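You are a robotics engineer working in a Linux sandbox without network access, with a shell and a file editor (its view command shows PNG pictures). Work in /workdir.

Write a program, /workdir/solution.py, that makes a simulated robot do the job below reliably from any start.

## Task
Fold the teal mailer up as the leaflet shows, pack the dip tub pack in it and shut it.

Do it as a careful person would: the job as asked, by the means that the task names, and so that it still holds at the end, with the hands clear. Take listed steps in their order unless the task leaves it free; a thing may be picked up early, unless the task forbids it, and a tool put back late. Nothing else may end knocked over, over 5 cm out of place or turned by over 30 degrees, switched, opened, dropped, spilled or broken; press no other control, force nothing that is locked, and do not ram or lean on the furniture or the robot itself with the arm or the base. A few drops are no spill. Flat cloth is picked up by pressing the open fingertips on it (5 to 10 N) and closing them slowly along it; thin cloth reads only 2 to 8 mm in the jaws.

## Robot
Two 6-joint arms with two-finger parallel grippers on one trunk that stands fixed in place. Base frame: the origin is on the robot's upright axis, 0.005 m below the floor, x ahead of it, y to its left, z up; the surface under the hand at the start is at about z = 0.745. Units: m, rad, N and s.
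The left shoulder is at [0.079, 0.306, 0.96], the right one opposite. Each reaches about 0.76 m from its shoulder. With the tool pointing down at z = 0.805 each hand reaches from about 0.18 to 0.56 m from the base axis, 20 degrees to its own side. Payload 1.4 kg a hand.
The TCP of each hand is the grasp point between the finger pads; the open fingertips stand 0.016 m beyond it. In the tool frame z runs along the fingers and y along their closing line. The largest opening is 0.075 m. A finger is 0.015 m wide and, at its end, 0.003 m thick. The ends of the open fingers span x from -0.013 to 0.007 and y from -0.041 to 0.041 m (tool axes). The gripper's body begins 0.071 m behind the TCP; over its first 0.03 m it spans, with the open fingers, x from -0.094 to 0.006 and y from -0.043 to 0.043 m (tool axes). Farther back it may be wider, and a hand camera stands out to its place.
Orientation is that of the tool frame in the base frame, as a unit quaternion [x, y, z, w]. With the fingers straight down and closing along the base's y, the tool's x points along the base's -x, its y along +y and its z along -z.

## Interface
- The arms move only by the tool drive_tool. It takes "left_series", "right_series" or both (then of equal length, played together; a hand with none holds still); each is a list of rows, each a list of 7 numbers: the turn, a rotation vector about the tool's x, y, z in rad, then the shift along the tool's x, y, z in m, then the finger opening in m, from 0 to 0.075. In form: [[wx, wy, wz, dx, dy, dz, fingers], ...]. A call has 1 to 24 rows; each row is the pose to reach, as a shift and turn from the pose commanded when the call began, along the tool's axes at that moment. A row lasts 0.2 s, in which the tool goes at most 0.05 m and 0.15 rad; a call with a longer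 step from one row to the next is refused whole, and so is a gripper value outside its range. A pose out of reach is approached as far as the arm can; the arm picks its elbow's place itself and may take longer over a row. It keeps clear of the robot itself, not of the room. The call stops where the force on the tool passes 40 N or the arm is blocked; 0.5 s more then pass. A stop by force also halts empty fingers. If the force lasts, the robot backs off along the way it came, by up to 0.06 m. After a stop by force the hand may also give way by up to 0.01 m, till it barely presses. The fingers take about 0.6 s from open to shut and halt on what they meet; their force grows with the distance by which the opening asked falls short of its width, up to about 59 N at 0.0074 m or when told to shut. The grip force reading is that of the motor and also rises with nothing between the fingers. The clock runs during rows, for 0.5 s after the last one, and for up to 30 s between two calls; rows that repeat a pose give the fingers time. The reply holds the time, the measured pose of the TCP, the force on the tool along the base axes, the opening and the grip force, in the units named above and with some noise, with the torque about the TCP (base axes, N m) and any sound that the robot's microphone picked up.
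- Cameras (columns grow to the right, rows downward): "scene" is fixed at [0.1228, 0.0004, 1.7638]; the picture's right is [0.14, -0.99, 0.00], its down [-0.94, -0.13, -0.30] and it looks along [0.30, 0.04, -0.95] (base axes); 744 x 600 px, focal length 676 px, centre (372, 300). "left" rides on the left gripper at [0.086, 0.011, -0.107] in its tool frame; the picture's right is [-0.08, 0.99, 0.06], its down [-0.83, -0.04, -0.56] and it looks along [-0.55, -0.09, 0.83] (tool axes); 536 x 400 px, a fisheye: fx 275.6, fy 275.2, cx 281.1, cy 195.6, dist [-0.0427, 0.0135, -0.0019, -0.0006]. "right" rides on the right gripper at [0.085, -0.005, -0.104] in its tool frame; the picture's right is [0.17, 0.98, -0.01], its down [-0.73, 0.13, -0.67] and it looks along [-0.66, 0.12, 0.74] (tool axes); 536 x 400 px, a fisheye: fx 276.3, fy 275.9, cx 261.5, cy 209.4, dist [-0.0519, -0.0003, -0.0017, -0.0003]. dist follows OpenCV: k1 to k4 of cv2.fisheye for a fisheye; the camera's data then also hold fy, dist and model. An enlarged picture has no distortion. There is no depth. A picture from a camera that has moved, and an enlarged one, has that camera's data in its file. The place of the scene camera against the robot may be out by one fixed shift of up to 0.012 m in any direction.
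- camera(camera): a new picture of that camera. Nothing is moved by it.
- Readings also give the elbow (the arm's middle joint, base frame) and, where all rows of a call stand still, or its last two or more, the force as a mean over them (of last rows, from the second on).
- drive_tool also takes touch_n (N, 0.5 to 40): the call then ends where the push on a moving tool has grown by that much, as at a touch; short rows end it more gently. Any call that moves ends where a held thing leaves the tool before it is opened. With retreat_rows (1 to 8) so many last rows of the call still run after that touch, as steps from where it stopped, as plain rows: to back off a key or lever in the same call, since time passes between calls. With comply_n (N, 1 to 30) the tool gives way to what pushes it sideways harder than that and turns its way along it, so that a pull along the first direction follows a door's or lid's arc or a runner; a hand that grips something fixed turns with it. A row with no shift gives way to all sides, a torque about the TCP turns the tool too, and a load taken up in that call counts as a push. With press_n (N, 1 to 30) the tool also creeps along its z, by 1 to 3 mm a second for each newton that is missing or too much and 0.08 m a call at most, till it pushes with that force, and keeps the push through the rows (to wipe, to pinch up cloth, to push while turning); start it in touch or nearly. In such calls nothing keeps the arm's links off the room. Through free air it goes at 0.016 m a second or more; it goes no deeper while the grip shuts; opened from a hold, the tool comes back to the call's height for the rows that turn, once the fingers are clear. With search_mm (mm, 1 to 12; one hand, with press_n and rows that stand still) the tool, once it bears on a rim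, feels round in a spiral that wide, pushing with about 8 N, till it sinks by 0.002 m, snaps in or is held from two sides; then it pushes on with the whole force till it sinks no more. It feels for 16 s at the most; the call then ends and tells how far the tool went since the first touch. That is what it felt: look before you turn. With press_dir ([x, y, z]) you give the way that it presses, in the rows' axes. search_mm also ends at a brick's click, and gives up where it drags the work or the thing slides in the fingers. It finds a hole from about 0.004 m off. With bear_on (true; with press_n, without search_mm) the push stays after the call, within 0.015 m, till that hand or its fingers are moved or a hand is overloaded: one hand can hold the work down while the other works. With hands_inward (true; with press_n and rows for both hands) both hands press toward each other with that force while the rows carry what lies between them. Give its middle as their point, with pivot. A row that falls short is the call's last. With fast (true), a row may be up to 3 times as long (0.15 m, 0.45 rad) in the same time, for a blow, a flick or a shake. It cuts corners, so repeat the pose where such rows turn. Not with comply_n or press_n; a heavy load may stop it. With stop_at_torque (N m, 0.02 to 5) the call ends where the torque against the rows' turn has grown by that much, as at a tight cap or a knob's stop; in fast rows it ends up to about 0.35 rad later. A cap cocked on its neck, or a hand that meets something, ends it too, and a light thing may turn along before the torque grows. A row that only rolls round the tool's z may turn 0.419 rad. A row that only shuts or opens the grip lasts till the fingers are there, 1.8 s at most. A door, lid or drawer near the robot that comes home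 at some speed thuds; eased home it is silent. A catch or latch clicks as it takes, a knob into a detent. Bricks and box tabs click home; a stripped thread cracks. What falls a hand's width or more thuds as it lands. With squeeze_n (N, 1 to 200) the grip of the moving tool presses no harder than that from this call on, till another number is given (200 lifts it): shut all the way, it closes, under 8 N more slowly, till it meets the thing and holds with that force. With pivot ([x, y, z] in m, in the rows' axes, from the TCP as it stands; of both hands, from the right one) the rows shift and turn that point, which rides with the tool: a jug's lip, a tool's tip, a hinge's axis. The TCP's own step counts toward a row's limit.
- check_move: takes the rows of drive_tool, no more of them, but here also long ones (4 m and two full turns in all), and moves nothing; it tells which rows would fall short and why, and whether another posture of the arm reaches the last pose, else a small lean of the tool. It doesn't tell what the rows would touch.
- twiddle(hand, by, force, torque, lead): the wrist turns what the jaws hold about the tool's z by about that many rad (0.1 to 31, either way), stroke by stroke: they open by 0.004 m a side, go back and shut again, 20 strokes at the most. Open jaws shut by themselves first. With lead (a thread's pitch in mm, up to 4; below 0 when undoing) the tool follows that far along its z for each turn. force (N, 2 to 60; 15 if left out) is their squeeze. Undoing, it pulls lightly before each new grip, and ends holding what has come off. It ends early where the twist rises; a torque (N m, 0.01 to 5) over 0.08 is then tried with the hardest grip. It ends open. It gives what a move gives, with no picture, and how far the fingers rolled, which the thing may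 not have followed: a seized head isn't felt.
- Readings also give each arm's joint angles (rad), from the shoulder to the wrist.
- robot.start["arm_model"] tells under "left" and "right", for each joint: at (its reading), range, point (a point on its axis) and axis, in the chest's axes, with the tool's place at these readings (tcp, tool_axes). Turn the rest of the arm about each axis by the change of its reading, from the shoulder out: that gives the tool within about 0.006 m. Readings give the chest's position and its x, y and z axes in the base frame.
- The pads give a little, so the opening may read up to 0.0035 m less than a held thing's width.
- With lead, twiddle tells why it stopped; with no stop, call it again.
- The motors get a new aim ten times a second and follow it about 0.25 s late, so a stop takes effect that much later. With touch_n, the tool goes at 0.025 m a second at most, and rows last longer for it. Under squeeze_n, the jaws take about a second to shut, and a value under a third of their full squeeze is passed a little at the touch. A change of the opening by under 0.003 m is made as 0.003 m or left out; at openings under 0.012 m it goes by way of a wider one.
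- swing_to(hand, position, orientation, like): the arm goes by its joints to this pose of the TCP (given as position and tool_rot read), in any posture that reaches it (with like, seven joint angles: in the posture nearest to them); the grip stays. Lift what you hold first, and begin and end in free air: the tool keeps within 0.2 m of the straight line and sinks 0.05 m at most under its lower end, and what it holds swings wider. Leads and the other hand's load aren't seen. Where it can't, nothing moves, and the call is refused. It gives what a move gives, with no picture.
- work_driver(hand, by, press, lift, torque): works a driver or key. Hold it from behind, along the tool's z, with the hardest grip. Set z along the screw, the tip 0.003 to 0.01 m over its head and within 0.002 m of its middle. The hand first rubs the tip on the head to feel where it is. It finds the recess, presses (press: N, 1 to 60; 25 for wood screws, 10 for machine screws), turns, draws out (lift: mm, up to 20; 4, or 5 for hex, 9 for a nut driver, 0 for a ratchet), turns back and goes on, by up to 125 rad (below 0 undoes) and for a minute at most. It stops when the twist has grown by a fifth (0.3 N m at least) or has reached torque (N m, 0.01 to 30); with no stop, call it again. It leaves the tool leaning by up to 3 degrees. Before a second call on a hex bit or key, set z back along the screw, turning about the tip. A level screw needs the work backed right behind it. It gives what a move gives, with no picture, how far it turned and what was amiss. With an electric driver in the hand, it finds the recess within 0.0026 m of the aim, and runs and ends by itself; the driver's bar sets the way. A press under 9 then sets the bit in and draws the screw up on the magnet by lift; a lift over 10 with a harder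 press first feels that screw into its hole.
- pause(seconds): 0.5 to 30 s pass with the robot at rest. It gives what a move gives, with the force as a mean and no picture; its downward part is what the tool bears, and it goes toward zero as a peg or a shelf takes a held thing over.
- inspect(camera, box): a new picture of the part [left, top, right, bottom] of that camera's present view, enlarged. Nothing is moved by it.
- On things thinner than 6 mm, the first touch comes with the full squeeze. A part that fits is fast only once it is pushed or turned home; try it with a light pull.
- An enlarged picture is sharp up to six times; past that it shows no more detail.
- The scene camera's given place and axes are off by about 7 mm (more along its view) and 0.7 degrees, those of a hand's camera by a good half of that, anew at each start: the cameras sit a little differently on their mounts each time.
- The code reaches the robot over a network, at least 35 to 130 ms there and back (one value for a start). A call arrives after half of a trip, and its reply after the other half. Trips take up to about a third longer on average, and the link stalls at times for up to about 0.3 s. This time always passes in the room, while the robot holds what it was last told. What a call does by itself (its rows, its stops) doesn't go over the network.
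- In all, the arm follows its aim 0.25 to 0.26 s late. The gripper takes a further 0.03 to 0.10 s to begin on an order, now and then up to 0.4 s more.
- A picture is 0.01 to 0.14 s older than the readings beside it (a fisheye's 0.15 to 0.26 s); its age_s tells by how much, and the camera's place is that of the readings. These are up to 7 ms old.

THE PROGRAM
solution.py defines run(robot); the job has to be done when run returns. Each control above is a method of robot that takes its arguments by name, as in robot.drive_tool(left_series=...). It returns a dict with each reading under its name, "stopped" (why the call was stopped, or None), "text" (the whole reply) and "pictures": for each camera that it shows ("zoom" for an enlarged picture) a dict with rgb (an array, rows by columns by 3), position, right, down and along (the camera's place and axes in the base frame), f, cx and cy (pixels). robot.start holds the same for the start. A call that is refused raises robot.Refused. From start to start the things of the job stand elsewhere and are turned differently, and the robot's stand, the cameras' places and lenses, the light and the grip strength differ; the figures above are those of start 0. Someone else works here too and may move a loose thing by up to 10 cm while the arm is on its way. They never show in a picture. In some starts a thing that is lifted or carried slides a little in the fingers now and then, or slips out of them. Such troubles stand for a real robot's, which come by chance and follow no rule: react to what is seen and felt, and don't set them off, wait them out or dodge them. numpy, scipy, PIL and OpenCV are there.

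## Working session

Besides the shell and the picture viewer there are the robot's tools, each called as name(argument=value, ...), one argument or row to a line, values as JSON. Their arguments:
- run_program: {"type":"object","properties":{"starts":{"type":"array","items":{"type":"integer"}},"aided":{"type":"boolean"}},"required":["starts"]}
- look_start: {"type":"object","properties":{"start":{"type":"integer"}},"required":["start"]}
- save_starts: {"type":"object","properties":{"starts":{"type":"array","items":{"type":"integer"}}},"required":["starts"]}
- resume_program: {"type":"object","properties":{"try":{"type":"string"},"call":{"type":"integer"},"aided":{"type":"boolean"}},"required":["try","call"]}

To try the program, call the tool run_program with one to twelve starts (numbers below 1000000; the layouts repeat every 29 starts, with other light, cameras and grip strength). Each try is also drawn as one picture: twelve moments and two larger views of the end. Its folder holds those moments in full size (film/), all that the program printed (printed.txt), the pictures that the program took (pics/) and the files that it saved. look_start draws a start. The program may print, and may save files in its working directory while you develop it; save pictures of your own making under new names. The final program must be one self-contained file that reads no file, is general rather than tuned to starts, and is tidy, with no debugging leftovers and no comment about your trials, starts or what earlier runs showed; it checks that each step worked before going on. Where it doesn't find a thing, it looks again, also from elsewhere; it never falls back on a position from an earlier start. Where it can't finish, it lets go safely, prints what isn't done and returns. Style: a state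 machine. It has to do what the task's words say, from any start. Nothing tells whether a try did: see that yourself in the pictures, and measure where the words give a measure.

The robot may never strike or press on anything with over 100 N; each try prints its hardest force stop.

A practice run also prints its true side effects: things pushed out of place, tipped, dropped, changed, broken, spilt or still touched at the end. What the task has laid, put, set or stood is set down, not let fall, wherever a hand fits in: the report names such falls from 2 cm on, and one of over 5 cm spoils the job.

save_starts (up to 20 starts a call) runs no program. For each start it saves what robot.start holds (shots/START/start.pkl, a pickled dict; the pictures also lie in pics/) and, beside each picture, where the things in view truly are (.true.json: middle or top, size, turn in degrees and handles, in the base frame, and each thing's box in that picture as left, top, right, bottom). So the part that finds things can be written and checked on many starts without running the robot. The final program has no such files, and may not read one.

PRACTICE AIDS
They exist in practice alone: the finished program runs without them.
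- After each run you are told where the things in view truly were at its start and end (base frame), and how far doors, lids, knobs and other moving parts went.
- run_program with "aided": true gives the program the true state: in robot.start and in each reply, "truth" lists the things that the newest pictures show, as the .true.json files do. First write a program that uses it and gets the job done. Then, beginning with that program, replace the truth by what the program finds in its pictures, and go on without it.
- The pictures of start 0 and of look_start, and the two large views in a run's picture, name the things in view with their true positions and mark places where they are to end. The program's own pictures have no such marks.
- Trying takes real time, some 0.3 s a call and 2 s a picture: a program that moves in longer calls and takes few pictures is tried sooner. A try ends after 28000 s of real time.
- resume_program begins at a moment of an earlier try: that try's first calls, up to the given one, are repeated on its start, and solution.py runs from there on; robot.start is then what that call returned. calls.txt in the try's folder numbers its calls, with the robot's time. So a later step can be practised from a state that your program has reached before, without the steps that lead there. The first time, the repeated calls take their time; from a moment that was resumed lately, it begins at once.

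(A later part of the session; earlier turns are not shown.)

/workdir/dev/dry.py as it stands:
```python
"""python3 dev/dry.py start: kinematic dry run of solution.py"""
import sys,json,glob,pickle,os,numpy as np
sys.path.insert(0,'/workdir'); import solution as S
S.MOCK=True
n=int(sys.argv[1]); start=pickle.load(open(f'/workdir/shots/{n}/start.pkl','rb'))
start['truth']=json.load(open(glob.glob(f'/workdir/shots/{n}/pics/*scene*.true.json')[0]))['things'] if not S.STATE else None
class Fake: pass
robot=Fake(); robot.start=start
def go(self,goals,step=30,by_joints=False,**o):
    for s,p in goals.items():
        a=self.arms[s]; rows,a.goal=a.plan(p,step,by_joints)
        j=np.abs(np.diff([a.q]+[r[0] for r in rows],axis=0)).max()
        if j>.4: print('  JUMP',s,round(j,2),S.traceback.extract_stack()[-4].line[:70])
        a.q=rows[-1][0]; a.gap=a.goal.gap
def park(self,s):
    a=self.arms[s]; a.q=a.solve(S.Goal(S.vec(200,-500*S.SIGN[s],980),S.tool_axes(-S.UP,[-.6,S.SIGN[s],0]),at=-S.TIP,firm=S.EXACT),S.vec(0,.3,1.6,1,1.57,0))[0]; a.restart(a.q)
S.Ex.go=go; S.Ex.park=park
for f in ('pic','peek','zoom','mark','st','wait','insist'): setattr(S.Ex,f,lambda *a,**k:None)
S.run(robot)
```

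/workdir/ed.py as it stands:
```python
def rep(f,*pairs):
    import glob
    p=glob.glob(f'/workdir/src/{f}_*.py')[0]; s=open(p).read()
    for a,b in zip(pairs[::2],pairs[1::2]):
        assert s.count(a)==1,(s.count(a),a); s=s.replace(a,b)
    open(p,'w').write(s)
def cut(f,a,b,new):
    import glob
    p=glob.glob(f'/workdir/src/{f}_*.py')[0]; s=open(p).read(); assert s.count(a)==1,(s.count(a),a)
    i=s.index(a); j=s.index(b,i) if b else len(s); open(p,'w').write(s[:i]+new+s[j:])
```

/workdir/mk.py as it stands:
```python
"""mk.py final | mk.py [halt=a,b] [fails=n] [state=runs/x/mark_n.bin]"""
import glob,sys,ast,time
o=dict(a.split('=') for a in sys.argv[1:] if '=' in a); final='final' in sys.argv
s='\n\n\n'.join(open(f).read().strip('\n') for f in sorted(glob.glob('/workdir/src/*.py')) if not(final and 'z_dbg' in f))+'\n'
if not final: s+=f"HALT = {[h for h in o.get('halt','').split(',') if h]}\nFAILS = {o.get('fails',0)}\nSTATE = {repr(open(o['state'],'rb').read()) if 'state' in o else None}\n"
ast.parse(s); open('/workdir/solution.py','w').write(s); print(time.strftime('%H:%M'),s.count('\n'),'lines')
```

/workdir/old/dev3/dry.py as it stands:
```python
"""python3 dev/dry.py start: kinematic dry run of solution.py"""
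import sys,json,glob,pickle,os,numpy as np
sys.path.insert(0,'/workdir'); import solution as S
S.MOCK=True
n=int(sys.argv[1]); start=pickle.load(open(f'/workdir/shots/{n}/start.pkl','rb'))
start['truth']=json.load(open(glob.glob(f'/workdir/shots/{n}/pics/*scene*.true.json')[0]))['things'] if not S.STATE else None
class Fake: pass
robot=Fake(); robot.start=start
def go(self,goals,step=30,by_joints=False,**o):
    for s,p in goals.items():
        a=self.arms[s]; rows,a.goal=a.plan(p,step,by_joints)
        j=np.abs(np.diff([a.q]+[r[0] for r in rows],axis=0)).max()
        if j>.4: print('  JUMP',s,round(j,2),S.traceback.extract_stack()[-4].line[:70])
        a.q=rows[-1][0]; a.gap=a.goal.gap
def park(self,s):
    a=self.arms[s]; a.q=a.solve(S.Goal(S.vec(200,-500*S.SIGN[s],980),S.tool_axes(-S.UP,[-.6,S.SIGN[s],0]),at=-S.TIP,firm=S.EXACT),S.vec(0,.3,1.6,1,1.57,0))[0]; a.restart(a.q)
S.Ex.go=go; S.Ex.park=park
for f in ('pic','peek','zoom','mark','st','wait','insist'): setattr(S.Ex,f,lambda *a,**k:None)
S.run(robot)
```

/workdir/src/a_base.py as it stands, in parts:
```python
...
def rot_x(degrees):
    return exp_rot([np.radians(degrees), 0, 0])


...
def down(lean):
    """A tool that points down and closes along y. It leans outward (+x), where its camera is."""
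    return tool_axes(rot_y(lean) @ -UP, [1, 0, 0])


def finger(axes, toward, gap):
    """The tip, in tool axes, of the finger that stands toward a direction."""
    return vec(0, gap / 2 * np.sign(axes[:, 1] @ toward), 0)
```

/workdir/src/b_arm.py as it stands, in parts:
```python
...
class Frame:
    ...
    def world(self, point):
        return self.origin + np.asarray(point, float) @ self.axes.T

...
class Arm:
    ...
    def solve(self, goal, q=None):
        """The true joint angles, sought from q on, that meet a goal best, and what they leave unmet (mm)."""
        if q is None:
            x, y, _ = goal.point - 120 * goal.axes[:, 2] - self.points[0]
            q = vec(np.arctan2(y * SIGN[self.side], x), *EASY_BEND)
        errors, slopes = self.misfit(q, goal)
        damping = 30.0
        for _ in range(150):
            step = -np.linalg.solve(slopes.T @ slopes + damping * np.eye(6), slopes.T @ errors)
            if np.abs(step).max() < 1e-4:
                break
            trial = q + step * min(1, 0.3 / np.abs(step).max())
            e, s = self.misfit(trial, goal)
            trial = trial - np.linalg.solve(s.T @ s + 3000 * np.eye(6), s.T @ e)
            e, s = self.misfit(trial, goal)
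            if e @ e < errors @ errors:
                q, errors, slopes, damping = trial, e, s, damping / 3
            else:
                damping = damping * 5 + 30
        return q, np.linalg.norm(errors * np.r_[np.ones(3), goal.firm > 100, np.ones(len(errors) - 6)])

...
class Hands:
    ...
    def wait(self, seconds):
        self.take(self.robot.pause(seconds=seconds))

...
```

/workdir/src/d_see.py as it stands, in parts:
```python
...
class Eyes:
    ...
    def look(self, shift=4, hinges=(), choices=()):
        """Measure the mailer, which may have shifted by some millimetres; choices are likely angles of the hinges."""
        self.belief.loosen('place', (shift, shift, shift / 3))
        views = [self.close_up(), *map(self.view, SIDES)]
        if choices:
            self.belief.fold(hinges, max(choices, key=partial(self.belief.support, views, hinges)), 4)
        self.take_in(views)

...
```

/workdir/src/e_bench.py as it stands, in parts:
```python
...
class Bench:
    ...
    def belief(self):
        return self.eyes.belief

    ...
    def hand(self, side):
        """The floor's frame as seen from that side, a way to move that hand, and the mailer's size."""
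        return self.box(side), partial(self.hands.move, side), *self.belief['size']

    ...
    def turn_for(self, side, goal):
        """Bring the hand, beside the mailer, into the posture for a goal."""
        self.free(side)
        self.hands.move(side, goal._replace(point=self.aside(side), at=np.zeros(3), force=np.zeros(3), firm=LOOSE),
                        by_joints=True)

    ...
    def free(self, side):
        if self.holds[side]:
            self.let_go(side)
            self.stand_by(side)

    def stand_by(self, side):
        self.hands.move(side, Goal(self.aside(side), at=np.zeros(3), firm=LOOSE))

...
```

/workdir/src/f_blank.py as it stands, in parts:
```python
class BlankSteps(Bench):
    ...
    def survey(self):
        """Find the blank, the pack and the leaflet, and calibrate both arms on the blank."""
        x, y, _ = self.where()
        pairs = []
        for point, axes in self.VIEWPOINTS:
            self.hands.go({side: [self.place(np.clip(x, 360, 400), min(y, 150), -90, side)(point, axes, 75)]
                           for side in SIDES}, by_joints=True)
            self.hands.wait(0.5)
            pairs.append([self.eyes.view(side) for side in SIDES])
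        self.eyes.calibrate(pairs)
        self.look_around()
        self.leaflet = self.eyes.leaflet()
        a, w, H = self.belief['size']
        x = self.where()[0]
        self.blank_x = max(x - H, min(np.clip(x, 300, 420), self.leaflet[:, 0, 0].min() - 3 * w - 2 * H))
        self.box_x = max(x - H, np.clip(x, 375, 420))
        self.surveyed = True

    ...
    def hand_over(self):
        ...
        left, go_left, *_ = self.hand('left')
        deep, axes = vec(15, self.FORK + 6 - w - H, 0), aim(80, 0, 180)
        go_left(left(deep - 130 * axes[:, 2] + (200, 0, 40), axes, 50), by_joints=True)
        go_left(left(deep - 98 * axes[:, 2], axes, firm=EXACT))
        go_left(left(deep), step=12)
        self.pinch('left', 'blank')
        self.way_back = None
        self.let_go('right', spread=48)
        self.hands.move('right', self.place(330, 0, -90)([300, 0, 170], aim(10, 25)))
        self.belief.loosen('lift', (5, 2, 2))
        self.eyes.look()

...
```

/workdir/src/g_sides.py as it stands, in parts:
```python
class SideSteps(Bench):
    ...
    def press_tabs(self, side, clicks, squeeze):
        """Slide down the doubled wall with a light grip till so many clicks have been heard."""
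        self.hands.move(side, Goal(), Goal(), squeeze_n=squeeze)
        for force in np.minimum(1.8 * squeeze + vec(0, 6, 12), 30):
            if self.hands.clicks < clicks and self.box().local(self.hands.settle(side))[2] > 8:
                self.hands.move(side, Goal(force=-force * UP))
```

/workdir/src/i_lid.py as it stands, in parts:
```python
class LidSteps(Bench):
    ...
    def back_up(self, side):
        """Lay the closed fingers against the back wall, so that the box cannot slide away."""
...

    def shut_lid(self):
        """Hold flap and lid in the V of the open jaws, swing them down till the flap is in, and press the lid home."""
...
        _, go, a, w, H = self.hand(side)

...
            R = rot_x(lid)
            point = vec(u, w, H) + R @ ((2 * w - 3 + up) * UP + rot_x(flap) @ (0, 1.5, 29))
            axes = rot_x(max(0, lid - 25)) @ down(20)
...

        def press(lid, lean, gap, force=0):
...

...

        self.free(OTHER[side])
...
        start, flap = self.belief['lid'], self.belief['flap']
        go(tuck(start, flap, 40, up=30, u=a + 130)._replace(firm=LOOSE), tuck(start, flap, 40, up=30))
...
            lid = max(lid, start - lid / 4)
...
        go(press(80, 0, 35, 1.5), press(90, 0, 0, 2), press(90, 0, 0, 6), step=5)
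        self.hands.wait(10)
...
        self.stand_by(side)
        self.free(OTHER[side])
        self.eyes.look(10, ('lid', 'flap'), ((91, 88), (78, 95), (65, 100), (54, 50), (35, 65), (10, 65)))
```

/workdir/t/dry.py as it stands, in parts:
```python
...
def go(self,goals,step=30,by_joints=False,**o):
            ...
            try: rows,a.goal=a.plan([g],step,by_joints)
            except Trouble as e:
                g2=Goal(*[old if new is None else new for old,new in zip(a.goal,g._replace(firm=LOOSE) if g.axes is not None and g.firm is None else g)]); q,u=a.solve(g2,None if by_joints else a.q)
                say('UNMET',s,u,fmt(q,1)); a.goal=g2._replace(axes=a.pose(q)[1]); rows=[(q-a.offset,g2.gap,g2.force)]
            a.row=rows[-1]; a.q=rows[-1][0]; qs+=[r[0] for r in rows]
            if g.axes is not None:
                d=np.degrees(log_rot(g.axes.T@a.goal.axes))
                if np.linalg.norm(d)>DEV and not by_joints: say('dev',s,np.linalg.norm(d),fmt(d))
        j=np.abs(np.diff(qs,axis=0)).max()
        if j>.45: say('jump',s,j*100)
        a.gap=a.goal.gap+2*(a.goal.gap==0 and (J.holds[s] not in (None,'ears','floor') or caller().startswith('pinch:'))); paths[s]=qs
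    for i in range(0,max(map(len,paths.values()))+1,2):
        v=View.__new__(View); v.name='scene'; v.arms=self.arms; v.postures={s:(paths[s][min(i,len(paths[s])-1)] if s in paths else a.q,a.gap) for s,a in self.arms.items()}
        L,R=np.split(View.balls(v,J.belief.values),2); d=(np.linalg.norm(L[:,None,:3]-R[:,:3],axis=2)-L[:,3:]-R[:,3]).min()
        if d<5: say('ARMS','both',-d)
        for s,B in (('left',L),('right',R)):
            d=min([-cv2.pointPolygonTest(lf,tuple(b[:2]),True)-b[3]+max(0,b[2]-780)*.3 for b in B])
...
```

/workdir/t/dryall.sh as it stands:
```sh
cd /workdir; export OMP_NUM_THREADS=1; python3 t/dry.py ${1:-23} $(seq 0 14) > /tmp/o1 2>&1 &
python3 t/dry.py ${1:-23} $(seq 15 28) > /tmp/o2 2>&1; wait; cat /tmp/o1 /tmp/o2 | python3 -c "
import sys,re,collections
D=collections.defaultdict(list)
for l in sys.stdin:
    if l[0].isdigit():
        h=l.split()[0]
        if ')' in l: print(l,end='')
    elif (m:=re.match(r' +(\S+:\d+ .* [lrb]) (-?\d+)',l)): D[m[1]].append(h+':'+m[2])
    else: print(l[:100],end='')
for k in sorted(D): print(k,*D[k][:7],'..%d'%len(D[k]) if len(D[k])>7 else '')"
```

View /workdir/view/a.jpg

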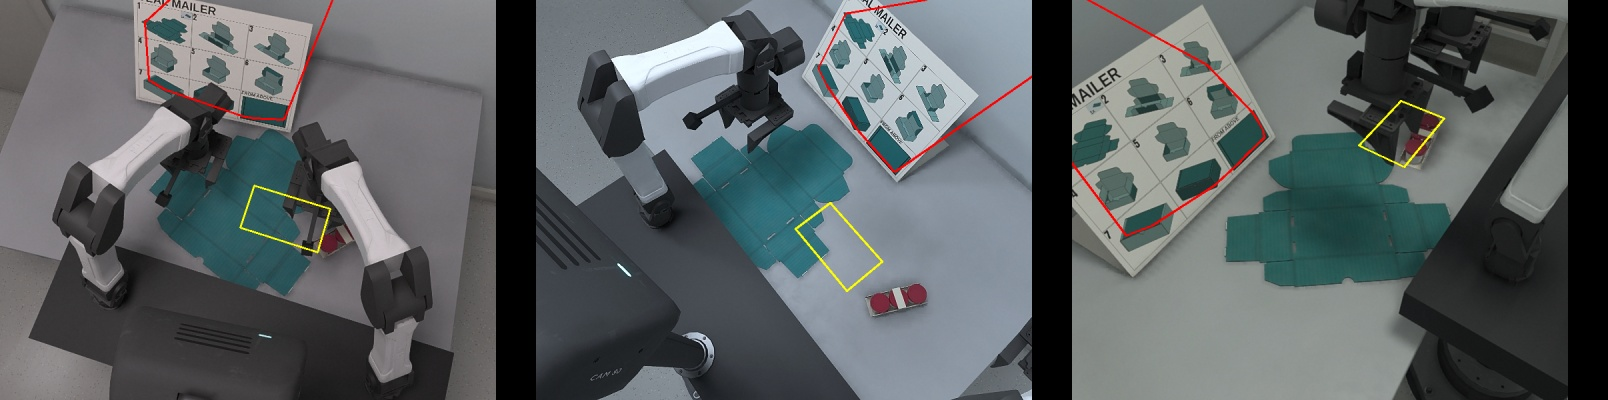

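```bash
cd /workdir && python3 - <<'E'
from ed import *
rep('b',"        return q, np.linalg.norm(errors * np.r_[np.ones(3), goal.firm > 100, np.ones(len(errors) - 6)])",
"        return q, np.linalg.norm(errors * np.r_[np.ones(3), 0.35 * (goal.firm > 100), np.full(len(errors) - 6, 0.4)])")
rep('f',"([300, 0, 170], aim(10, 25)))","([300, 0, 170], aim(10, 25)), by_joints=True)",
"np.clip(x, 375, 420))","np.clip(x, 375 + max(0, *[self.belief[side + ' base'][0] for side in SIDES]), 420))")
cut('i',"    def shut_lid(self):",None,'''    def shut_lid(self):
        """Hold flap and lid in the V of the open jaws, swing them down till the flap is in, and press the lid home."""
        side = max(SIDES, key=lambda side: cv2.pointPolygonTest(self.leaflet, self.box(side).world([200, 200, 0])[:2], True))
        _, go, a, w, H = self.hand(side)

        def tuck(lid, flap, gap=33, force=0, up=0, u=-12):
            R = rot_x(lid)
            point = vec(u, w, H) + R @ ((2 * w - 3 + up) * UP + rot_x(flap) @ (0, 1.5, 29))
            axes = rot_x(max(0, lid - 25)) @ down(20)
            return self.box(side)(point, axes, gap, force * R @ (0, -0.2, -1), finger(down(20), (0, -1, 0), gap), IN_PLANE)

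        def press(lid, lean, gap, force=0):
            point, axes = vec(-12, w, H) + rot_x(lid) @ (0, 2, 2 * w - 27), rot_x(lean) @ down(20)
            return self.box(side)(point, axes, gap, -force * UP, finger(down(20), (0, 1, 0), gap), IN_PLANE)

        def both(goal, brace=0):
            self.hands.go({side: [goal], OTHER[side]: [self.box()(force=(0, -brace, 0))]}, step=8)

        self.free(OTHER[side])
        self.turn_for(side, tuck(0, 60, 40))
        self.back_up(OTHER[side])
        start, flap = self.belief['lid'], self.belief['flap']
        go(tuck(start, flap, 40, up=30, u=a + 130)._replace(firm=LOOSE), tuck(start, flap, 40, up=30))
        for lid, flap, gap, force in ((0, flap + 4, 40, 1), (4, 88, 40, 2.5), (12, 108, 36, 3.5), (25, 113, 33, 3),
                                      *[(lid, 113, 33, 2.5) for lid in (40, 55, 62, 70)]):
            lid = max(lid, start - lid / 4)
            both(tuck(lid, flap, gap, force), 0.8 * force * np.sin(np.radians(lid)))
        both(press(71, 30, 33, 1))
        go(press(73, 10, 33, 1), press(75, 0, 33, 1), step=8)
        go(press(80, 0, 35, 1.5), press(90, 0, 0, 2), press(90, 0, 0, 6), step=5)
        self.hands.wait(10)
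        go(press(90, 0, 0), press(50, 0, 0), step=8)
        self.stand_by(side)
        self.free(OTHER[side])
        self.eyes.look(10, ('lid', 'flap'), ((91, 88), (78, 95), (65, 100), (54, 50), (35, 65), (10, 65)))
''')
E
NOISE=1 sh t/dryall.sh 30; python3 mk.py fails=2
```

```text
align:46 dev r 22:43 
align:48 dev r 22:45 
align:49 dev r 22:43 
align:49 jump r 22:60 
back_up:66 jump r 12:46 
bear_down:92 jump l 16:46 
bear_down:92 jump r 0:45 10:47 18:47 22:49 
fold_ear:25 LEAFLET l 4:29 13:-12 22:7 
fold_ear:25 LEAFLET r 6:-1 
fold_ear:25 jump l 20:50 
fold_ear:26 LEAFLET l 4:29 13:-12 22:5 
fold_ear:26 LEAFLET r 6:-1 
fold_ear:30 ARMS b 6:-1 
fold_wing:47 LEAFLET l 4:-14 
follow:276 ARMS b 6:-1 
hand_over:120 UNMET r 18:18 
park_pack:67 jump r 3:87 
press_tabs:158 UNMET l 0:20 1:20 4:20 6:20 10:20 11:20 13:20 ..17
press_tabs:158 UNMET r 0:20 1:20 4:20 7:20 10:20 14:20 15:20 ..14
roll_side:138 jump l 19:46 
roll_side:138 jump r 18:45 22:49 
shut_lid:106 jump r 3:46 12:45 
take_pack:47 LEAFLET r 6:-13 
take_pack:47 dev r 8:37 20:44 
17:14 1735 lines
```

```bash
cd /workdir && sed -n '138p' src/g_sides.py; sed "s/^        j=np.abs(np.diff(qs,axis=0)).max()/        j=np.abs(np.diff(qs,axis=0)).max()\n        if s=='right' and re.match(os.environ['SHOW'],caller()): tip,R=a.pose(); print(caller(),len(qs),fmt(a.q,2),'z',fmt(R[:,2],2),'cam',fmt(tip+R@HULL[2]),fmt(a.goal.force),f'{j:.2f}')/" t/dry.py > t/dry2.py; SHOW='roll_side|press_tabs' python3 t/dry2.py 30 0 | head -20
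```

```text
            go(straddle(H - 38, 18, 90), straddle(H - 38, 18, 90), straddle(H - 40, 32, 90), squeeze_n=200)
roll_side:111 8 [0.72 0.20 2.21 0.32 1.90 0.65] z [0.50 -0.00 -0.87] cam [207 -97 892] [0 0 0] 0.08
roll_side:111 7 [0.17 -0.16 2.39 0.43 1.66 0.15] z [0.48 -0.01 -0.88] cam [209 -259 941] [0 0 0] 0.11
roll_side:111 26 [-0.38 0.41 2.06 0.85 0.62 -0.20] z [0.21 0.79 -0.57] cam [234 -335 945] [0 0 0] 0.04
roll_side:126 5 [-0.32 0.74 2.13 0.36 0.61 -0.10] z [0.21 0.79 -0.57] cam [244 -317 831] [0 0 0] 0.13
roll_side:127 31 [0.30 0.18 2.56 -0.42 1.16 0.25] z [0.53 0.57 -0.63] cam [248 -186 847] [0 1 0] 0.09
roll_side:129 7 [0.49 0.21 2.51 -0.38 1.47 0.37] z [0.58 0.42 -0.69] cam [241 -144 843] [0 1 -2] 0.05
roll_side:133 9 [0.67 0.33 2.42 -0.26 1.86 0.53] z [0.64 0.14 -0.76] cam [230 -105 819] [0 -1 -1] 0.08
roll_side:134 10 [0.74 0.44 2.33 -0.18 2.02 0.62] z [0.64 -0.00 -0.77] cam [228 -87 801] [0 0 -2] 0.02
roll_side:138 4 [0.75 0.44 2.33 -0.18 2.02 0.62] z [0.64 -0.00 -0.77] cam [228 -85 801] [0 0 0] 0.02
roll_side:140 8 [0.72 0.44 2.35 -0.19 2.03 0.61] z [0.64 -0.03 -0.77] cam [228 -97 798] [0 0 0] 0.02
press_tabs:155 3 [0.72 0.44 2.35 -0.19 2.03 0.61] z [0.64 -0.04 -0.77] cam [228 -97 798] [0 0 0] 0.00
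press_tabs:158 8 [0.66 0.47 2.18 0.10 1.90 0.61] z [0.49 -0.03 -0.87] cam [238 -96 825] [0 0 -16] 0.04
press_tabs:158 4 [0.63 0.50 2.10 0.22 1.84 0.60] z [0.41 -0.03 -0.91] cam [244 -96 837] [0 0 -22] 0.05
press_tabs:158 4 [0.61 0.53 2.04 0.29 1.80 0.60] z [0.35 -0.03 -0.93] cam [249 -96 844] [0 0 -28] 0.03
roll_side:138 15 [0.75 0.44 2.33 -0.18 2.02 0.62] z [0.64 -0.00 -0.77] cam [228 -85 801] [0 0 0] 0.05
roll_side:140 8 [0.72 0.44 2.35 -0.19 2.03 0.61] z [0.64 -0.03 -0.77] cam [228 -97 798] [0 0 0] 0.02
press_tabs:155 3 [0.72 0.44 2.35 -0.19 2.03 0.61] z [0.64 -0.04 -0.77] cam [228 -97 798] [0 0 0] 0.00
press_tabs:158 2 [0.72 0.44 2.36 -0.18 2.03 0.61] z [0.64 -0.04 -0.77] cam [226 -98 797] [0 0 -27] 0.00
press_tabs:158 2 [0.73 0.44 2.37 -0.20 2.03 0.61] z [0.64 -0.04 -0.77] cam [224 -100 794] [0 0 -30] 0.01
press_tabs:158 2 [0.73 0.44 2.38 -0.21 2.03 0.61] z [0.64 -0.04 -0.77] cam [222 -101 792] [0 0 -30] 0.01
```

```bash
cd /workdir && python3 - <<'E'
from ed import *
rep('g',"np.minimum(1.8 * squeeze + vec(0, 6, 12), 30)","(16, 22, 26, 30)")
rep('f',"([300, 0, 170], aim(10, 25)), by_joints=True)","([300, 20, 170], aim(10, 35)), by_joints=True)")
E
NOISE=1 python3 t/dry.py 30 0 13 18; python3 mk.py fails=2
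```

```text
0 [326 260 -92] pack[425 19 107]>[563 -215 180] x326/383 
13 [273 224 -87] pack[379 -180 -25]>[585 -215 195] x300/405 
    fold_ear:25 LEAFLET l -12 
    fold_ear:26 LEAFLET l -12 
18 [302 122 -99] pack[383 -218 -179]>[584 -215 180] x302/394 
    hand_over:120 UNMET r 18 [-0.2 0.6 1.8 1.4 0.2 0.3]
17:16 1735 lines
```

run_program(
  starts=[11,21,22,3,6,4],
  aided=true,
)

```text
start 11: the program ran to its end; ended at 916 s after 710 calls; force stops 0; side effects: none; picture: runs/087_start11/film.png
truly, at the start (base frame, m): teal mailer middle [0.269, 0.107, 0.732], turned -89.0 degrees; dip tub pack middle [0.363, -0.185, 0.751], turned 174.0 degrees; teal mailer inside top [0.273, 0.107, 0.734], turned -89.0 degrees; teal mailer right inner wall middle [0.274, -0.097, 0.732], turned to 0.0 degrees (shut 90.0, open 0.0); teal mailer right wall top middle [0.273, -0.062, 0.732], turned to 0.0 degrees (shut 90.0, open 0.0); teal mailer right outer wall middle [0.272, -0.027, 0.732], turned to -0.0 degrees (shut 90.0, open 0.0); teal mailer right back ear middle [0.358, -0.013, 0.732], turned to 0.0 degrees (shut 90.0, open 0.0); teal mailer back wall middle [0.356, 0.109, 0.732], turned to -0.0 degrees (shut 90.0, open 0.0); teal mailer left back ear middle [0.351, 0.232, 0.732], turned to 0.0 degrees (shut 90.0, open 0.0); teal mailer left outer wall middle [0.265, 0.241, 0.732], turned to -0.0 degrees (shut 90.0, open 0.0); teal mailer right front ear middle [0.186, -0.017, 0.732], turned to -0.0 degrees (shut 90.0, open 0.0); teal mailer front wall middle [0.181, 0.105, 0.732], turned to -0.0 degrees (shut 90.0, open 0.0); teal mailer right lid wing middle [0.445, -0.002, 0.732], turned to 0.0 degrees (shut 90.0, open 0.0);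 teal mailer left wall top middle [0.264, 0.276, 0.732], turned to 0.0 degrees (shut 90.0, open 0.0); teal mailer lid middle [0.442, 0.111, 0.732], turned to -0.0 degrees (shut 90.0, open 0.0); teal mailer left front ear middle [0.18, 0.227, 0.732], turned to -0.0 degrees (shut 90.0, open 0.0)
truly, at the end (base frame, m): teal mailer middle [0.394, -0.011, 0.732], turned -92.0 degrees; teal mailer inside top [0.398, -0.011, 0.734], turned -92.0 degrees
truly, parts that move: teal mailer right inner wall turns from 90 (shut) to 0 (open) degrees: 0 at the start, -0.9 to 111.8 on the way, 98.8 at the end; teal mailer right wall top turns from 90 (shut) to 0 (open) degrees: 0 at the start, -1.4 to 99.6 on the way, 80.5 at the end; teal mailer right outer wall turns from 90 (shut) to 0 (open) degrees: -0 at the start, -0.6 to 90.4 on the way, 89.6 at the end; teal mailer right back ear turns from 90 (shut) to 0 (open) degrees: 0 at the start, -0.3 to 154.3 on the way, 89.5 at the end; teal mailer back wall turns from 90 (shut) to 0 (open) degrees: -0 at the start, -0 to 136 on the way, 91 at the end; teal mailer left back ear turns from 90 (shut) to 0 (open) degrees: 0 at the start, -0.1 to 161.5 on the way, 89.5 at the end; teal mailer left outer wall turns from 90 (shut) to 0 (open) degrees: -0 at the start, -0.8 to 90.5 on the way, 89.7 at the end; teal mailer right front ear turns from 90 (shut) to 0 (open) degrees: -0 at the start, -0 to 164.4 on the way, 89.5 at the end
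The mailer is folded, packed and shut.

start 21: the program ran to its end; ended at 711 s after 515 calls; force stops 0; side effects: dip pack is still touched; picture: runs/087_start21/film.png
truly, at the start (base frame, m): teal mailer middle [0.449, 0.167, 0.739], turned -114.0 degrees; dip tub pack middle [0.448, -0.139, 0.757], turned -4.0 degrees; teal mailer inside top [0.453, 0.165, 0.74], turned -114.0 degrees; teal mailer left front ear middle [0.415, 0.31, 0.739], turned to -0.0 degrees (shut 90.0, open 0.0); teal mailer front wall middle [0.366, 0.203, 0.739], turned to 0.0 degrees (shut 90.0, open 0.0); teal mailer left outer wall middle [0.499, 0.282, 0.739], turned to -0.0 degrees (shut 90.0, open 0.0); teal mailer left wall top middle [0.513, 0.313, 0.739], turned to 0.0 degrees (shut 90.0, open 0.0); teal mailer left inner wall middle [0.526, 0.344, 0.739], turned to 0.0 degrees (shut 90.0, open 0.0); teal mailer right front ear middle [0.32, 0.094, 0.739], turned to -0.0 degrees (shut 90.0, open 0.0); teal mailer left back ear middle [0.577, 0.239, 0.739], turned to 0.0 degrees (shut 90.0, open 0.0); teal mailer back wall middle [0.532, 0.13, 0.739], turned to -0.0 degrees (shut 90.0, open 0.0); teal mailer right outer wall middle [0.398, 0.051, 0.739], turned to -0.0 degrees (shut 90.0, open 0.0); teal mailer right wall top middle [0.385, 0.02, 0.739], turned to 0.0 degrees (shut 90.0, open 0.0); teal mailer right back ear middle [0.483, 0.023, 0.739], turned to 0.0 degrees (shut 90.0, open 0.0); teal mailer right inner wall middle [0.371, -0.01, 0.739], turned to 0.0 degrees (shut 90.0, open 0.0); teal mailer left lid wing middle [0.656, 0.192, 0.739], turned to 0.0 degrees (shut 90.0, open 0.0)
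truly, at the end (base frame, m): teal mailer middle [0.386, 0.02, 0.739], turned -117.0 degrees; dip tub pack middle [0.344, -0.223, 0.775], turned 73.0 degrees; teal mailer inside top [0.39, 0.018, 0.74], turned -117.0 degrees; teal mailer right lid wing middle [0.388, -0.1, 0.859], turned to 1.4 degrees (shut 90.0, open 0.0); teal mailer right outer wall middle [0.343, -0.065, 0.769], turned to 89.6 degrees (shut 90.0, open 0.0); teal mailer right wall top middle [0.344, -0.062, 0.801], turned to 79.7 degrees (shut 90.0, open 0.0); teal mailer right inner wall middle [0.346, -0.058, 0.771], turned to 99.5 degrees (shut 90.0, open 0.0); teal mailer back wall middle [0.438, -0.006, 0.769], turned to 90.9 degrees (shut 90.0, open 0.0); teal mailer lid middle [0.436, -0.005, 0.858], turned to 0.8 degrees (shut 90.0, open 0.0); teal mailer front wall middle [0.332, 0.047, 0.769], turned to 89.8 degrees (shut 90.0, open 0.0); teal mailer tuck flap middle [0.434, -0.004, 0.943], turned to 1.0 degrees (shut 90.0, open 0.0); teal mailer left back ear middle [0.456, 0.087, 0.767], turned to 89.5 degrees (shut 90.0, open 0.0); teal mailer left inner wall middle [0.425, 0.099, 0.771], turned to 99.1 degrees (shut 90.0, open 0.0); teal mailer left wall top middle [0.427, 0.102, 0.801], turned to 80.1 degrees (shut 90.0, open 0.0); teal mailer left outer wall middle [0.428, 0.105, 0.769], turned to 89.6 degrees (shut 90.0, open 0.0); teal mailer left front ear middle [0.397, 0.117, 0.768], turned to 89.5 degrees (shut 90.0, open 0.0)
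truly, parts that move: teal mailer left front ear turns from 90 (shut) to 0 (open) degrees: -0 at the start, -0 to 166.6 on the way, 89.5 at the end; teal mailer front wall turns from 90 (shut) to 0 (open) degrees: 0 at the start, -3.8 to 109.4 on the way, 89.8 at the end; teal mailer left outer wall turns from 90 (shut) to 0 (open) degrees: -0 at the start, -0.6 to 90.6 on the way, 89.6 at the end; teal mailer left wall top turns from 90 (shut) to 0 (open) degrees: 0 at the start, 0 to 99.1 on the way, 80.1 at the end; teal mailer left inner wall turns from 90 (shut) to 0 (open) degrees: 0 at the start, 0 to 106.4 on the way, 99.1 at the end; teal mailer right front ear turns from 90 (shut) to 0 (open) degrees: -0 at the start, -0 to 162.9 on the way, 89.5 at the end; teal mailer left back ear turns from 90 (shut) to 0 (open) degrees: 0 at the start, -0.1 to 157 on the way, 89.5 at the end; teal mailer back wall turns from 90 (shut) to 0 (open) degrees: -0 at the start, -0 to 135.5 on the way, 90.9 at the end
put_pack_in: the pack is not where it was
put_pack_in: the fingers stand on the pack
put_pack_in: the mailer does not look as expected
HALT failed put_pack_in

start 22: the program ran to its end; ended at 173 s after 117 calls; force stops 0; side effects: none; picture: runs/087_start22/film.png
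truly, at the start (base frame, m): teal mailer middle [0.342, 0.318, 0.74], turned -140.0 degrees; dip tub pack middle [0.33, 0.029, 0.759], turned -80.0 degrees; teal mailer inside top [0.345, 0.315, 0.742], turned -140.0 degrees; teal mailer right lid wing middle [0.37, 0.125, 0.74], turned to 0.0 degrees (shut 90.0, open 0.0); teal mailer right back ear middle [0.307, 0.181, 0.74], turned to 0.0 degrees (shut 90.0, open 0.0); teal mailer right outer wall middle [0.249, 0.239, 0.74], turned to -0.0 degrees (shut 90.0, open 0.0); teal mailer right front ear middle [0.202, 0.306, 0.74], turned to -0.0 degrees (shut 90.0, open 0.0); teal mailer right wall top middle [0.225, 0.22, 0.74], turned to 0.0 degrees (shut 90.0, open 0.0); teal mailer front wall middle [0.289, 0.381, 0.74], turned to 0.0 degrees (shut 90.0, open 0.0); teal mailer right inner wall middle [0.202, 0.2, 0.74], turned to 0.0 degrees (shut 90.0, open 0.0); teal mailer back wall middle [0.396, 0.254, 0.74], turned to -0.0 degrees (shut 90.0, open 0.0); teal mailer lid middle [0.448, 0.192, 0.74], turned to -0.0 degrees (shut 90.0, open 0.0); teal mailer left front ear middle [0.377, 0.454, 0.74], turned to -0.0 degrees (shut 90.0, open 0.0); teal mailer tuck flap middle [0.498, 0.132, 0.74], turned to -0.0 degrees (shut 90.0, open 0.0); teal mailer left outer wall middle [0.435, 0.396, 0.74], turned to -0.0 degrees (shut 90.0, open 0.0); teal mailer left back ear middle [0.483, 0.329, 0.74], turned to 0.0 degrees (shut 90.0, open 0.0)
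truly, at the end (base frame, m): teal mailer middle [0.342, 0.318, 0.74], turned -140.0 degrees; dip tub pack middle [0.33, 0.029, 0.759], turned -80.0 degrees; teal mailer inside top [0.345, 0.315, 0.742], turned -140.0 degrees; teal mailer back wall middle [0.396, 0.254, 0.74], turned to -0.0 degrees (shut 90.0, open 0.0); teal mailer right outer wall middle [0.249, 0.239, 0.74], turned to -0.0 degrees (shut 90.0, open 0.0); teal mailer front wall middle [0.289, 0.381, 0.74], turned to 0.0 degrees (shut 90.0, open 0.0); teal mailer right back ear middle [0.307, 0.181, 0.74], turned to 0.0 degrees (shut 90.0, open 0.0); teal mailer right wall top middle [0.225, 0.22, 0.74], turned to 0.0 degrees (shut 90.0, open 0.0); teal mailer right front ear middle [0.202, 0.306, 0.74], turned to -0.0 degrees (shut 90.0, open 0.0); teal mailer right lid wing middle [0.37, 0.125, 0.74], turned to 0.0 degrees (shut 90.0, open 0.0); teal mailer right inner wall middle [0.202, 0.2, 0.74], turned to 0.0 degrees (shut 90.0, open 0.0); teal mailer left outer wall middle [0.435, 0.396, 0.74], turned to -0.0 degrees (shut 90.0, open 0.0); teal mailer lid middle [0.448, 0.192, 0.74], turned to -0.0 degrees (shut 90.0, open 0.0); teal mailer left back ear middle [0.483, 0.329, 0.74], turned to 0.0 degrees (shut 90.0, open 0.0); teal mailer left front ear middle [0.377, 0.454, 0.74], turned to -0.0 degrees (shut 90.0, open 0.0); teal mailer left wall top middle [0.459, 0.416, 0.74], turned to 0.0 degrees (shut 90.0, open 0.0)
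truly, parts that move: teal mailer right lid wing turns from 90 (shut) to 0 (open) degrees: 0 at the start, 0 to 0 on the way, 0 at the end; teal mailer right back ear turns from 90 (shut) to 0 (open) degrees: 0 at the start, 0 to 0 on the way, 0 at the end; teal mailer right outer wall turns from 90 (shut) to 0 (open) degrees: -0 at the start, -0 to -0 on the way, -0 at the end; teal mailer right front ear turns from 90 (shut) to 0 (open) degrees: -0 at the start, -0 to -0 on the way, -0 at the end; teal mailer right wall top turns from 90 (shut) to 0 (open) degrees: 0 at the start, 0 to 0 on the way, 0 at the end; teal mailer front wall turns from 90 (shut) to 0 (open) degrees: 0 at the start, 0 to 0 on the way, 0 at the end; teal mailer right inner wall turns from 90 (shut) to 0 (open) degrees: 0 at the start, 0 to 0 on the way, 0 at the end; teal mailer back wall turns from 90 (shut) to 0 (open) degrees: -0 at the start, -0 to -0 on the way, -0 at the end
survey: the robot is in its own way
survey: the robot is in its own way
survey: the robot is in its own way
HALT failed survey

start 3: the program ran to its end; ended at 824 s after 665 calls; force stops 0; side effects: tub mailer left side is still touched; tub mailer left inner is still touched; tub mailer right front ear is still touched; tub mailer right dust is still touched; tub mailer right back ear is still touched; picture: runs/087_start3/film.png
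truly, at the start (base frame, m): teal mailer middle [0.477, 0.074, 0.737], turned -62.0 degrees; dip tub pack middle [0.674, -0.263, 0.756], turned -84.0 degrees; teal mailer inside top [0.481, 0.076, 0.739], turned -62.0 degrees; teal mailer left front ear middle [0.342, 0.14, 0.737], turned to -0.0 degrees (shut 90.0, open 0.0); teal mailer left wall top middle [0.397, 0.223, 0.737], turned to 0.0 degrees (shut 90.0, open 0.0); teal mailer left outer wall middle [0.414, 0.192, 0.737], turned to -0.0 degrees (shut 90.0, open 0.0); teal mailer left inner wall middle [0.38, 0.254, 0.737], turned to 0.0 degrees (shut 90.0, open 0.0); teal mailer front wall middle [0.399, 0.032, 0.737], turned to 0.0 degrees (shut 90.0, open 0.0); teal mailer left back ear middle [0.496, 0.224, 0.737], turned to 0.0 degrees (shut 90.0, open 0.0); teal mailer back wall middle [0.556, 0.117, 0.737], turned to -0.0 degrees (shut 90.0, open 0.0); teal mailer right front ear middle [0.458, -0.075, 0.737], turned to -0.0 degrees (shut 90.0, open 0.0); teal mailer left lid wing middle [0.58, 0.259, 0.737], turned to 0.0 degrees (shut 90.0, open 0.0); teal mailer right outer wall middle [0.541, -0.043, 0.737], turned to -0.0 degrees (shut 90.0, open 0.0); teal mailer lid middle [0.633, 0.159, 0.737], turned to -0.0 degrees (shut 90.0, open 0.0); teal mailer right wall top middle [0.558, -0.074, 0.737], turned to 0.0 degrees (shut 90.0, open 0.0); teal mailer right back ear middle [0.613, 0.009, 0.737], turned to 0.0 degrees (shut 90.0, open 0.0)
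truly, at the end (base frame, m): teal mailer middle [0.413, -0.001, 0.737], turned -88.0 degrees; dip tub pack middle [0.609, -0.158, 0.756], turned -6.0 degrees; teal mailer inside top [0.418, 0.0, 0.739], turned -88.0 degrees; teal mailer left outer wall middle [0.411, 0.1, 0.77], turned to 90.3 degrees (shut 90.0, open 0.0); teal mailer left inner wall middle [0.411, 0.094, 0.773], turned to 117.7 degrees (shut 90.0, open 0.0); teal mailer left front ear middle [0.376, 0.096, 0.77], turned to 89.9 degrees (shut 90.0, open 0.0); teal mailer left back ear middle [0.446, 0.098, 0.77], turned to 89.9 degrees (shut 90.0, open 0.0); teal mailer left wall top middle [0.411, 0.097, 0.804], turned to 62.0 degrees (shut 90.0, open 0.0); teal mailer right front ear middle [0.381, -0.096, 0.77], turned to 96.7 degrees (shut 90.0, open 0.0); teal mailer right back ear middle [0.451, -0.097, 0.77], turned to 89.1 degrees (shut 90.0, open 0.0); teal mailer right outer wall middle [0.417, -0.132, 0.748], turned to 18.9 degrees (shut 90.0, open 0.0); teal mailer right wall top middle [0.418, -0.166, 0.759], turned to 0.8 degrees (shut 90.0, open 0.0); teal mailer front wall middle [0.353, -0.002, 0.769], turned to 84.3 degrees (shut 90.0, open 0.0); teal mailer back wall middle [0.474, 0.001, 0.77], turned to 84.2 degrees (shut 90.0, open 0.0); teal mailer right lid wing middle [0.487, -0.112, 0.857], turned to -2.0 degrees (shut 90.0, open 0.0); teal mailer left lid wing middle [0.481, 0.115, 0.857], turned to -1.3 degrees (shut 90.0, open 0.0)
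truly, parts that move: teal mailer left front ear turns from 90 (shut) to 0 (open) degrees: -0 at the start, -0 to 163.8 on the way, 89.9 at the end; teal mailer left wall top turns from 90 (shut) to 0 (open) degrees: 0 at the start, 0 to 64.8 on the way, 62 at the end; teal mailer left outer wall turns from 90 (shut) to 0 (open) degrees: -0 at the start, -0.4 to 90.5 on the way, 90.3 at the end; teal mailer left inner wall turns from 90 (shut) to 0 (open) degrees: 0 at the start, 0 to 122.3 on the way, 117.7 at the end; teal mailer front wall turns from 90 (shut) to 0 (open) degrees: 0 at the start, -6.3 to 108.5 on the way, 84.3 at the end; teal mailer left back ear turns from 90 (shut) to 0 (open) degrees: 0 at the start, -0.1 to 164.3 on the way, 89.9 at the end; teal mailer back wall turns from 90 (shut) to 0 (open) degrees: -0 at the start, -0 to 134.6 on the way, 84.2 at the end; teal mailer right front ear turns from 90 (shut) to 0 (open) degrees: -0 at the start, -0 to 164.5 on the way, 96.7 at the end
roll_side: the tabs of the left wall do not click
roll_side: the tabs of the left wall do not click
roll_side: the tabs of the left wall do not click
HALT failed roll_side_left

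start 6: the program ran to its end; ended at 1000 s after 819 calls; force stops 0; side effects: tub mailer lid is still touched; tub mailer flap is still touched; picture: runs/087_start6/film.png
truly, at the start (base frame, m): teal mailer middle [0.303, 0.027, 0.744], turned -128.0 degrees; dip tub pack middle [0.323, -0.253, 0.762], turned 135.0 degrees; teal mailer inside top [0.306, 0.024, 0.745], turned -128.0 degrees; teal mailer front wall middle [0.238, 0.077, 0.744], turned to 0.0 degrees (shut 90.0, open 0.0); teal mailer left front ear middle [0.309, 0.166, 0.744], turned to -0.0 degrees (shut 90.0, open 0.0); teal mailer right front ear middle [0.169, -0.013, 0.744], turned to -0.0 degrees (shut 90.0, open 0.0); teal mailer left outer wall middle [0.376, 0.121, 0.744], turned to -0.0 degrees (shut 90.0, open 0.0); teal mailer right outer wall middle [0.23, -0.068, 0.744], turned to -0.0 degrees (shut 90.0, open 0.0); teal mailer back wall middle [0.368, -0.024, 0.744], turned to -0.0 degrees (shut 90.0, open 0.0); teal mailer left wall top middle [0.395, 0.145, 0.744], turned to 0.0 degrees (shut 90.0, open 0.0); teal mailer right wall top middle [0.211, -0.091, 0.744], turned to 0.0 degrees (shut 90.0, open 0.0); teal mailer left back ear middle [0.437, 0.067, 0.744], turned to 0.0 degrees (shut 90.0, open 0.0); teal mailer left inner wall middle [0.413, 0.169, 0.744], turned to 0.0 degrees (shut 90.0, open 0.0); teal mailer right back ear middle [0.298, -0.113, 0.744], turned to 0.0 degrees (shut 90.0, open 0.0); teal mailer right inner wall middle [0.193, -0.115, 0.744], turned to 0.0 degrees (shut 90.0, open 0.0); teal mailer lid middle [0.432, -0.073, 0.744], turned to -0.0 degrees (shut 90.0, open 0.0)
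truly, at the end (base frame, m): teal mailer middle [0.302, -0.376, 0.884], turned 140.0 degrees; dip tub pack middle [0.291, -0.414, 0.895], turned 140.0 degrees; teal mailer inside top [0.299, -0.379, 0.884], turned 140.0 degrees; teal mailer lid middle [0.252, -0.438, 0.971], turned to 6.9 degrees (shut 90.0, open 0.0); teal mailer tuck flap middle [0.251, -0.441, 1.002], turned to 172.0 degrees (shut 90.0, open 0.0); teal mailer left lid wing middle [0.333, -0.487, 0.971], turned to 51.8 degrees (shut 90.0, open 0.0); teal mailer back wall middle [0.262, -0.423, 0.893], turned to 90.0 degrees (shut 90.0, open 0.0); teal mailer right lid wing middle [0.204, -0.373, 0.977], turned to 97.5 degrees (shut 90.0, open 0.0); teal mailer left wall top middle [0.361, -0.447, 0.932], turned to 94.8 degrees (shut 90.0, open 0.0); teal mailer left inner wall middle [0.362, -0.438, 0.907], turned to 84.4 degrees (shut 90.0, open 0.0); teal mailer right wall top middle [0.224, -0.331, 0.938], turned to 80.4 degrees (shut 90.0, open 0.0); teal mailer left outer wall middle [0.368, -0.443, 0.907], turned to 89.5 degrees (shut 90.0, open 0.0); teal mailer front wall middle [0.332, -0.343, 0.926], turned to 90.6 degrees (shut 90.0, open 0.0); teal mailer right inner wall middle [0.231, -0.327, 0.914], turned to 98.7 degrees (shut 90.0, open 0.0); teal mailer left front ear middle [0.385, -0.418, 0.915], turned to 89.5 degrees (shut 90.0, open 0.0); teal mailer right outer wall middle [0.226, -0.322, 0.913], turned to 89.6 degrees (shut 90.0, open 0.0)
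truly, parts that move: teal mailer front wall turns from 90 (shut) to 0 (open) degrees: 0 at the start, 0 to 109.8 on the way, 90.6 at the end; teal mailer left front ear turns from 90 (shut) to 0 (open) degrees: -0 at the start, -0 to 166.3 on the way, 89.5 at the end; teal mailer right front ear turns from 90 (shut) to 0 (open) degrees: -0 at the start, -0 to 165.3 on the way, 89.5 at the end; teal mailer left outer wall turns from 90 (shut) to 0 (open) degrees: -0 at the start, -0.3 to 90.6 on the way, 89.5 at the end; teal mailer right outer wall turns from 90 (shut) to 0 (open) degrees: -0 at the start, -0.1 to 90.5 on the way, 89.6 at the end; teal mailer back wall turns from 90 (shut) to 0 (open) degrees: -0 at the start, -0 to 135.8 on the way, 90 at the end; teal mailer left wall top turns from 90 (shut) to 0 (open) degrees: 0 at the start, 0 to 99.2 on the way, 94.8 at the end; teal mailer right wall top turns from 90 (shut) to 0 (open) degrees: 0 at the start, 0 to 99.4 on the way, 80.4 at the end
shut_lid: the mailer does not look as expected
take_stock: the mailer does not look as expected
take_stock: the mailer does not look as expected
HALT failed take_stock

start 4: the program ran to its end; ended at 901 s after 704 calls; force stops 0; side effects: none; picture: runs/087_start4/film.png
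truly, at the start (base frame, m): teal mailer middle [0.312, 0.12, 0.734], turned -111.0 degrees; dip tub pack middle [0.367, -0.157, 0.753], turned 137.0 degrees; teal mailer inside top [0.317, 0.118, 0.735], turned -111.0 degrees; teal mailer left outer wall middle [0.358, 0.24, 0.734], turned to -0.0 degrees (shut 90.0, open 0.0); teal mailer right back ear middle [0.348, -0.025, 0.734], turned to 0.0 degrees (shut 90.0, open 0.0); teal mailer left wall top middle [0.369, 0.269, 0.734], turned to 0.0 degrees (shut 90.0, open 0.0); teal mailer right wall top middle [0.256, -0.029, 0.734], turned to 0.0 degrees (shut 90.0, open 0.0); teal mailer right inner wall middle [0.245, -0.058, 0.734], turned to 0.0 degrees (shut 90.0, open 0.0); teal mailer left front ear middle [0.277, 0.265, 0.734], turned to -0.0 degrees (shut 90.0, open 0.0); teal mailer right outer wall middle [0.267, 0.0, 0.734], turned to -0.0 degrees (shut 90.0, open 0.0); teal mailer left back ear middle [0.435, 0.204, 0.734], turned to 0.0 degrees (shut 90.0, open 0.0); teal mailer left inner wall middle [0.38, 0.297, 0.734], turned to 0.0 degrees (shut 90.0, open 0.0); teal mailer right lid wing middle [0.434, -0.044, 0.734], turned to 0.0 degrees (shut 90.0, open 0.0); teal mailer front wall middle [0.232, 0.15, 0.734], turned to 0.0 degrees (shut 90.0, open 0.0); teal mailer back wall middle [0.393, 0.089, 0.734], turned to -0.0 degrees (shut 90.0, open 0.0); teal mailer right front ear middle [0.189, 0.035, 0.734], turned to -0.0 degrees (shut 90.0, open 0.0)
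truly, at the end (base frame, m): teal mailer middle [0.234, 0.514, 0.734], turned 57.0 degrees; dip tub pack middle [0.2, 0.522, 0.756], turned 57.0 degrees; teal mailer tuck flap middle [0.253, 0.501, 0.865], turned to 101.9 degrees (shut 90.0, open 0.0); teal mailer lid middle [0.212, 0.528, 0.836], turned to 34.8 degrees (shut 90.0, open 0.0); teal mailer left lid wing middle [0.178, 0.447, 0.825], turned to 96.6 degrees (shut 90.0, open 0.0); teal mailer left wall top middle [0.18, 0.433, 0.79], turned to 80.1 degrees (shut 90.0, open 0.0); teal mailer right lid wing middle [0.274, 0.592, 0.825], turned to 97.2 degrees (shut 90.0, open 0.0); teal mailer front wall middle [0.283, 0.482, 0.761], turned to 89.5 degrees (shut 90.0, open 0.0); teal mailer left front ear middle [0.208, 0.414, 0.76], turned to 89.5 degrees (shut 90.0, open 0.0); teal mailer left inner wall middle [0.182, 0.436, 0.763], turned to 99.1 degrees (shut 90.0, open 0.0); teal mailer left outer wall middle [0.178, 0.43, 0.762], turned to 89.6 degrees (shut 90.0, open 0.0); teal mailer right wall top middle [0.288, 0.596, 0.79], turned to 79.9 degrees (shut 90.0, open 0.0); teal mailer back wall middle [0.185, 0.546, 0.762], turned to 90.1 degrees (shut 90.0, open 0.0); teal mailer right inner wall middle [0.286, 0.592, 0.763], turned to 99.3 degrees (shut 90.0, open 0.0)
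truly, parts that move: teal mailer left outer wall turns from 90 (shut) to 0 (open) degrees: -0 at the start, -0 to 90.7 on the way, 89.6 at the end; teal mailer right back ear turns from 90 (shut) to 0 (open) degrees: 0 at the start, -0.4 to 154.5 on the way, 89.5 at the end; teal mailer left wall top turns from 90 (shut) to 0 (open) degrees: 0 at the start, 0 to 99.2 on the way, 80.1 at the end; teal mailer right wall top turns from 90 (shut) to 0 (open) degrees: 0 at the start, 0 to 99.5 on the way, 79.9 at the end; teal mailer right inner wall turns from 90 (shut) to 0 (open) degrees: 0 at the start, 0 to 111.5 on the way, 99.3 at the end; teal mailer left front ear turns from 90 (shut) to 0 (open) degrees: -0 at the start, -0 to 166.1 on the way, 89.5 at the end; teal mailer right outer wall turns from 90 (shut) to 0 (open) degrees: -0 at the start, -0 to 90.5 on the way, 89.6 at the end; teal mailer left back ear turns from 90 (shut) to 0 (open) degrees: 0 at the start, -0.2 to 163.2 on the way, 89.5 at the end
shut_lid: the mailer does not look as expected
take_stock: the mailer does not look as expected
take_stock: the mailer does not look as expected
HALT failed take_stock
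```

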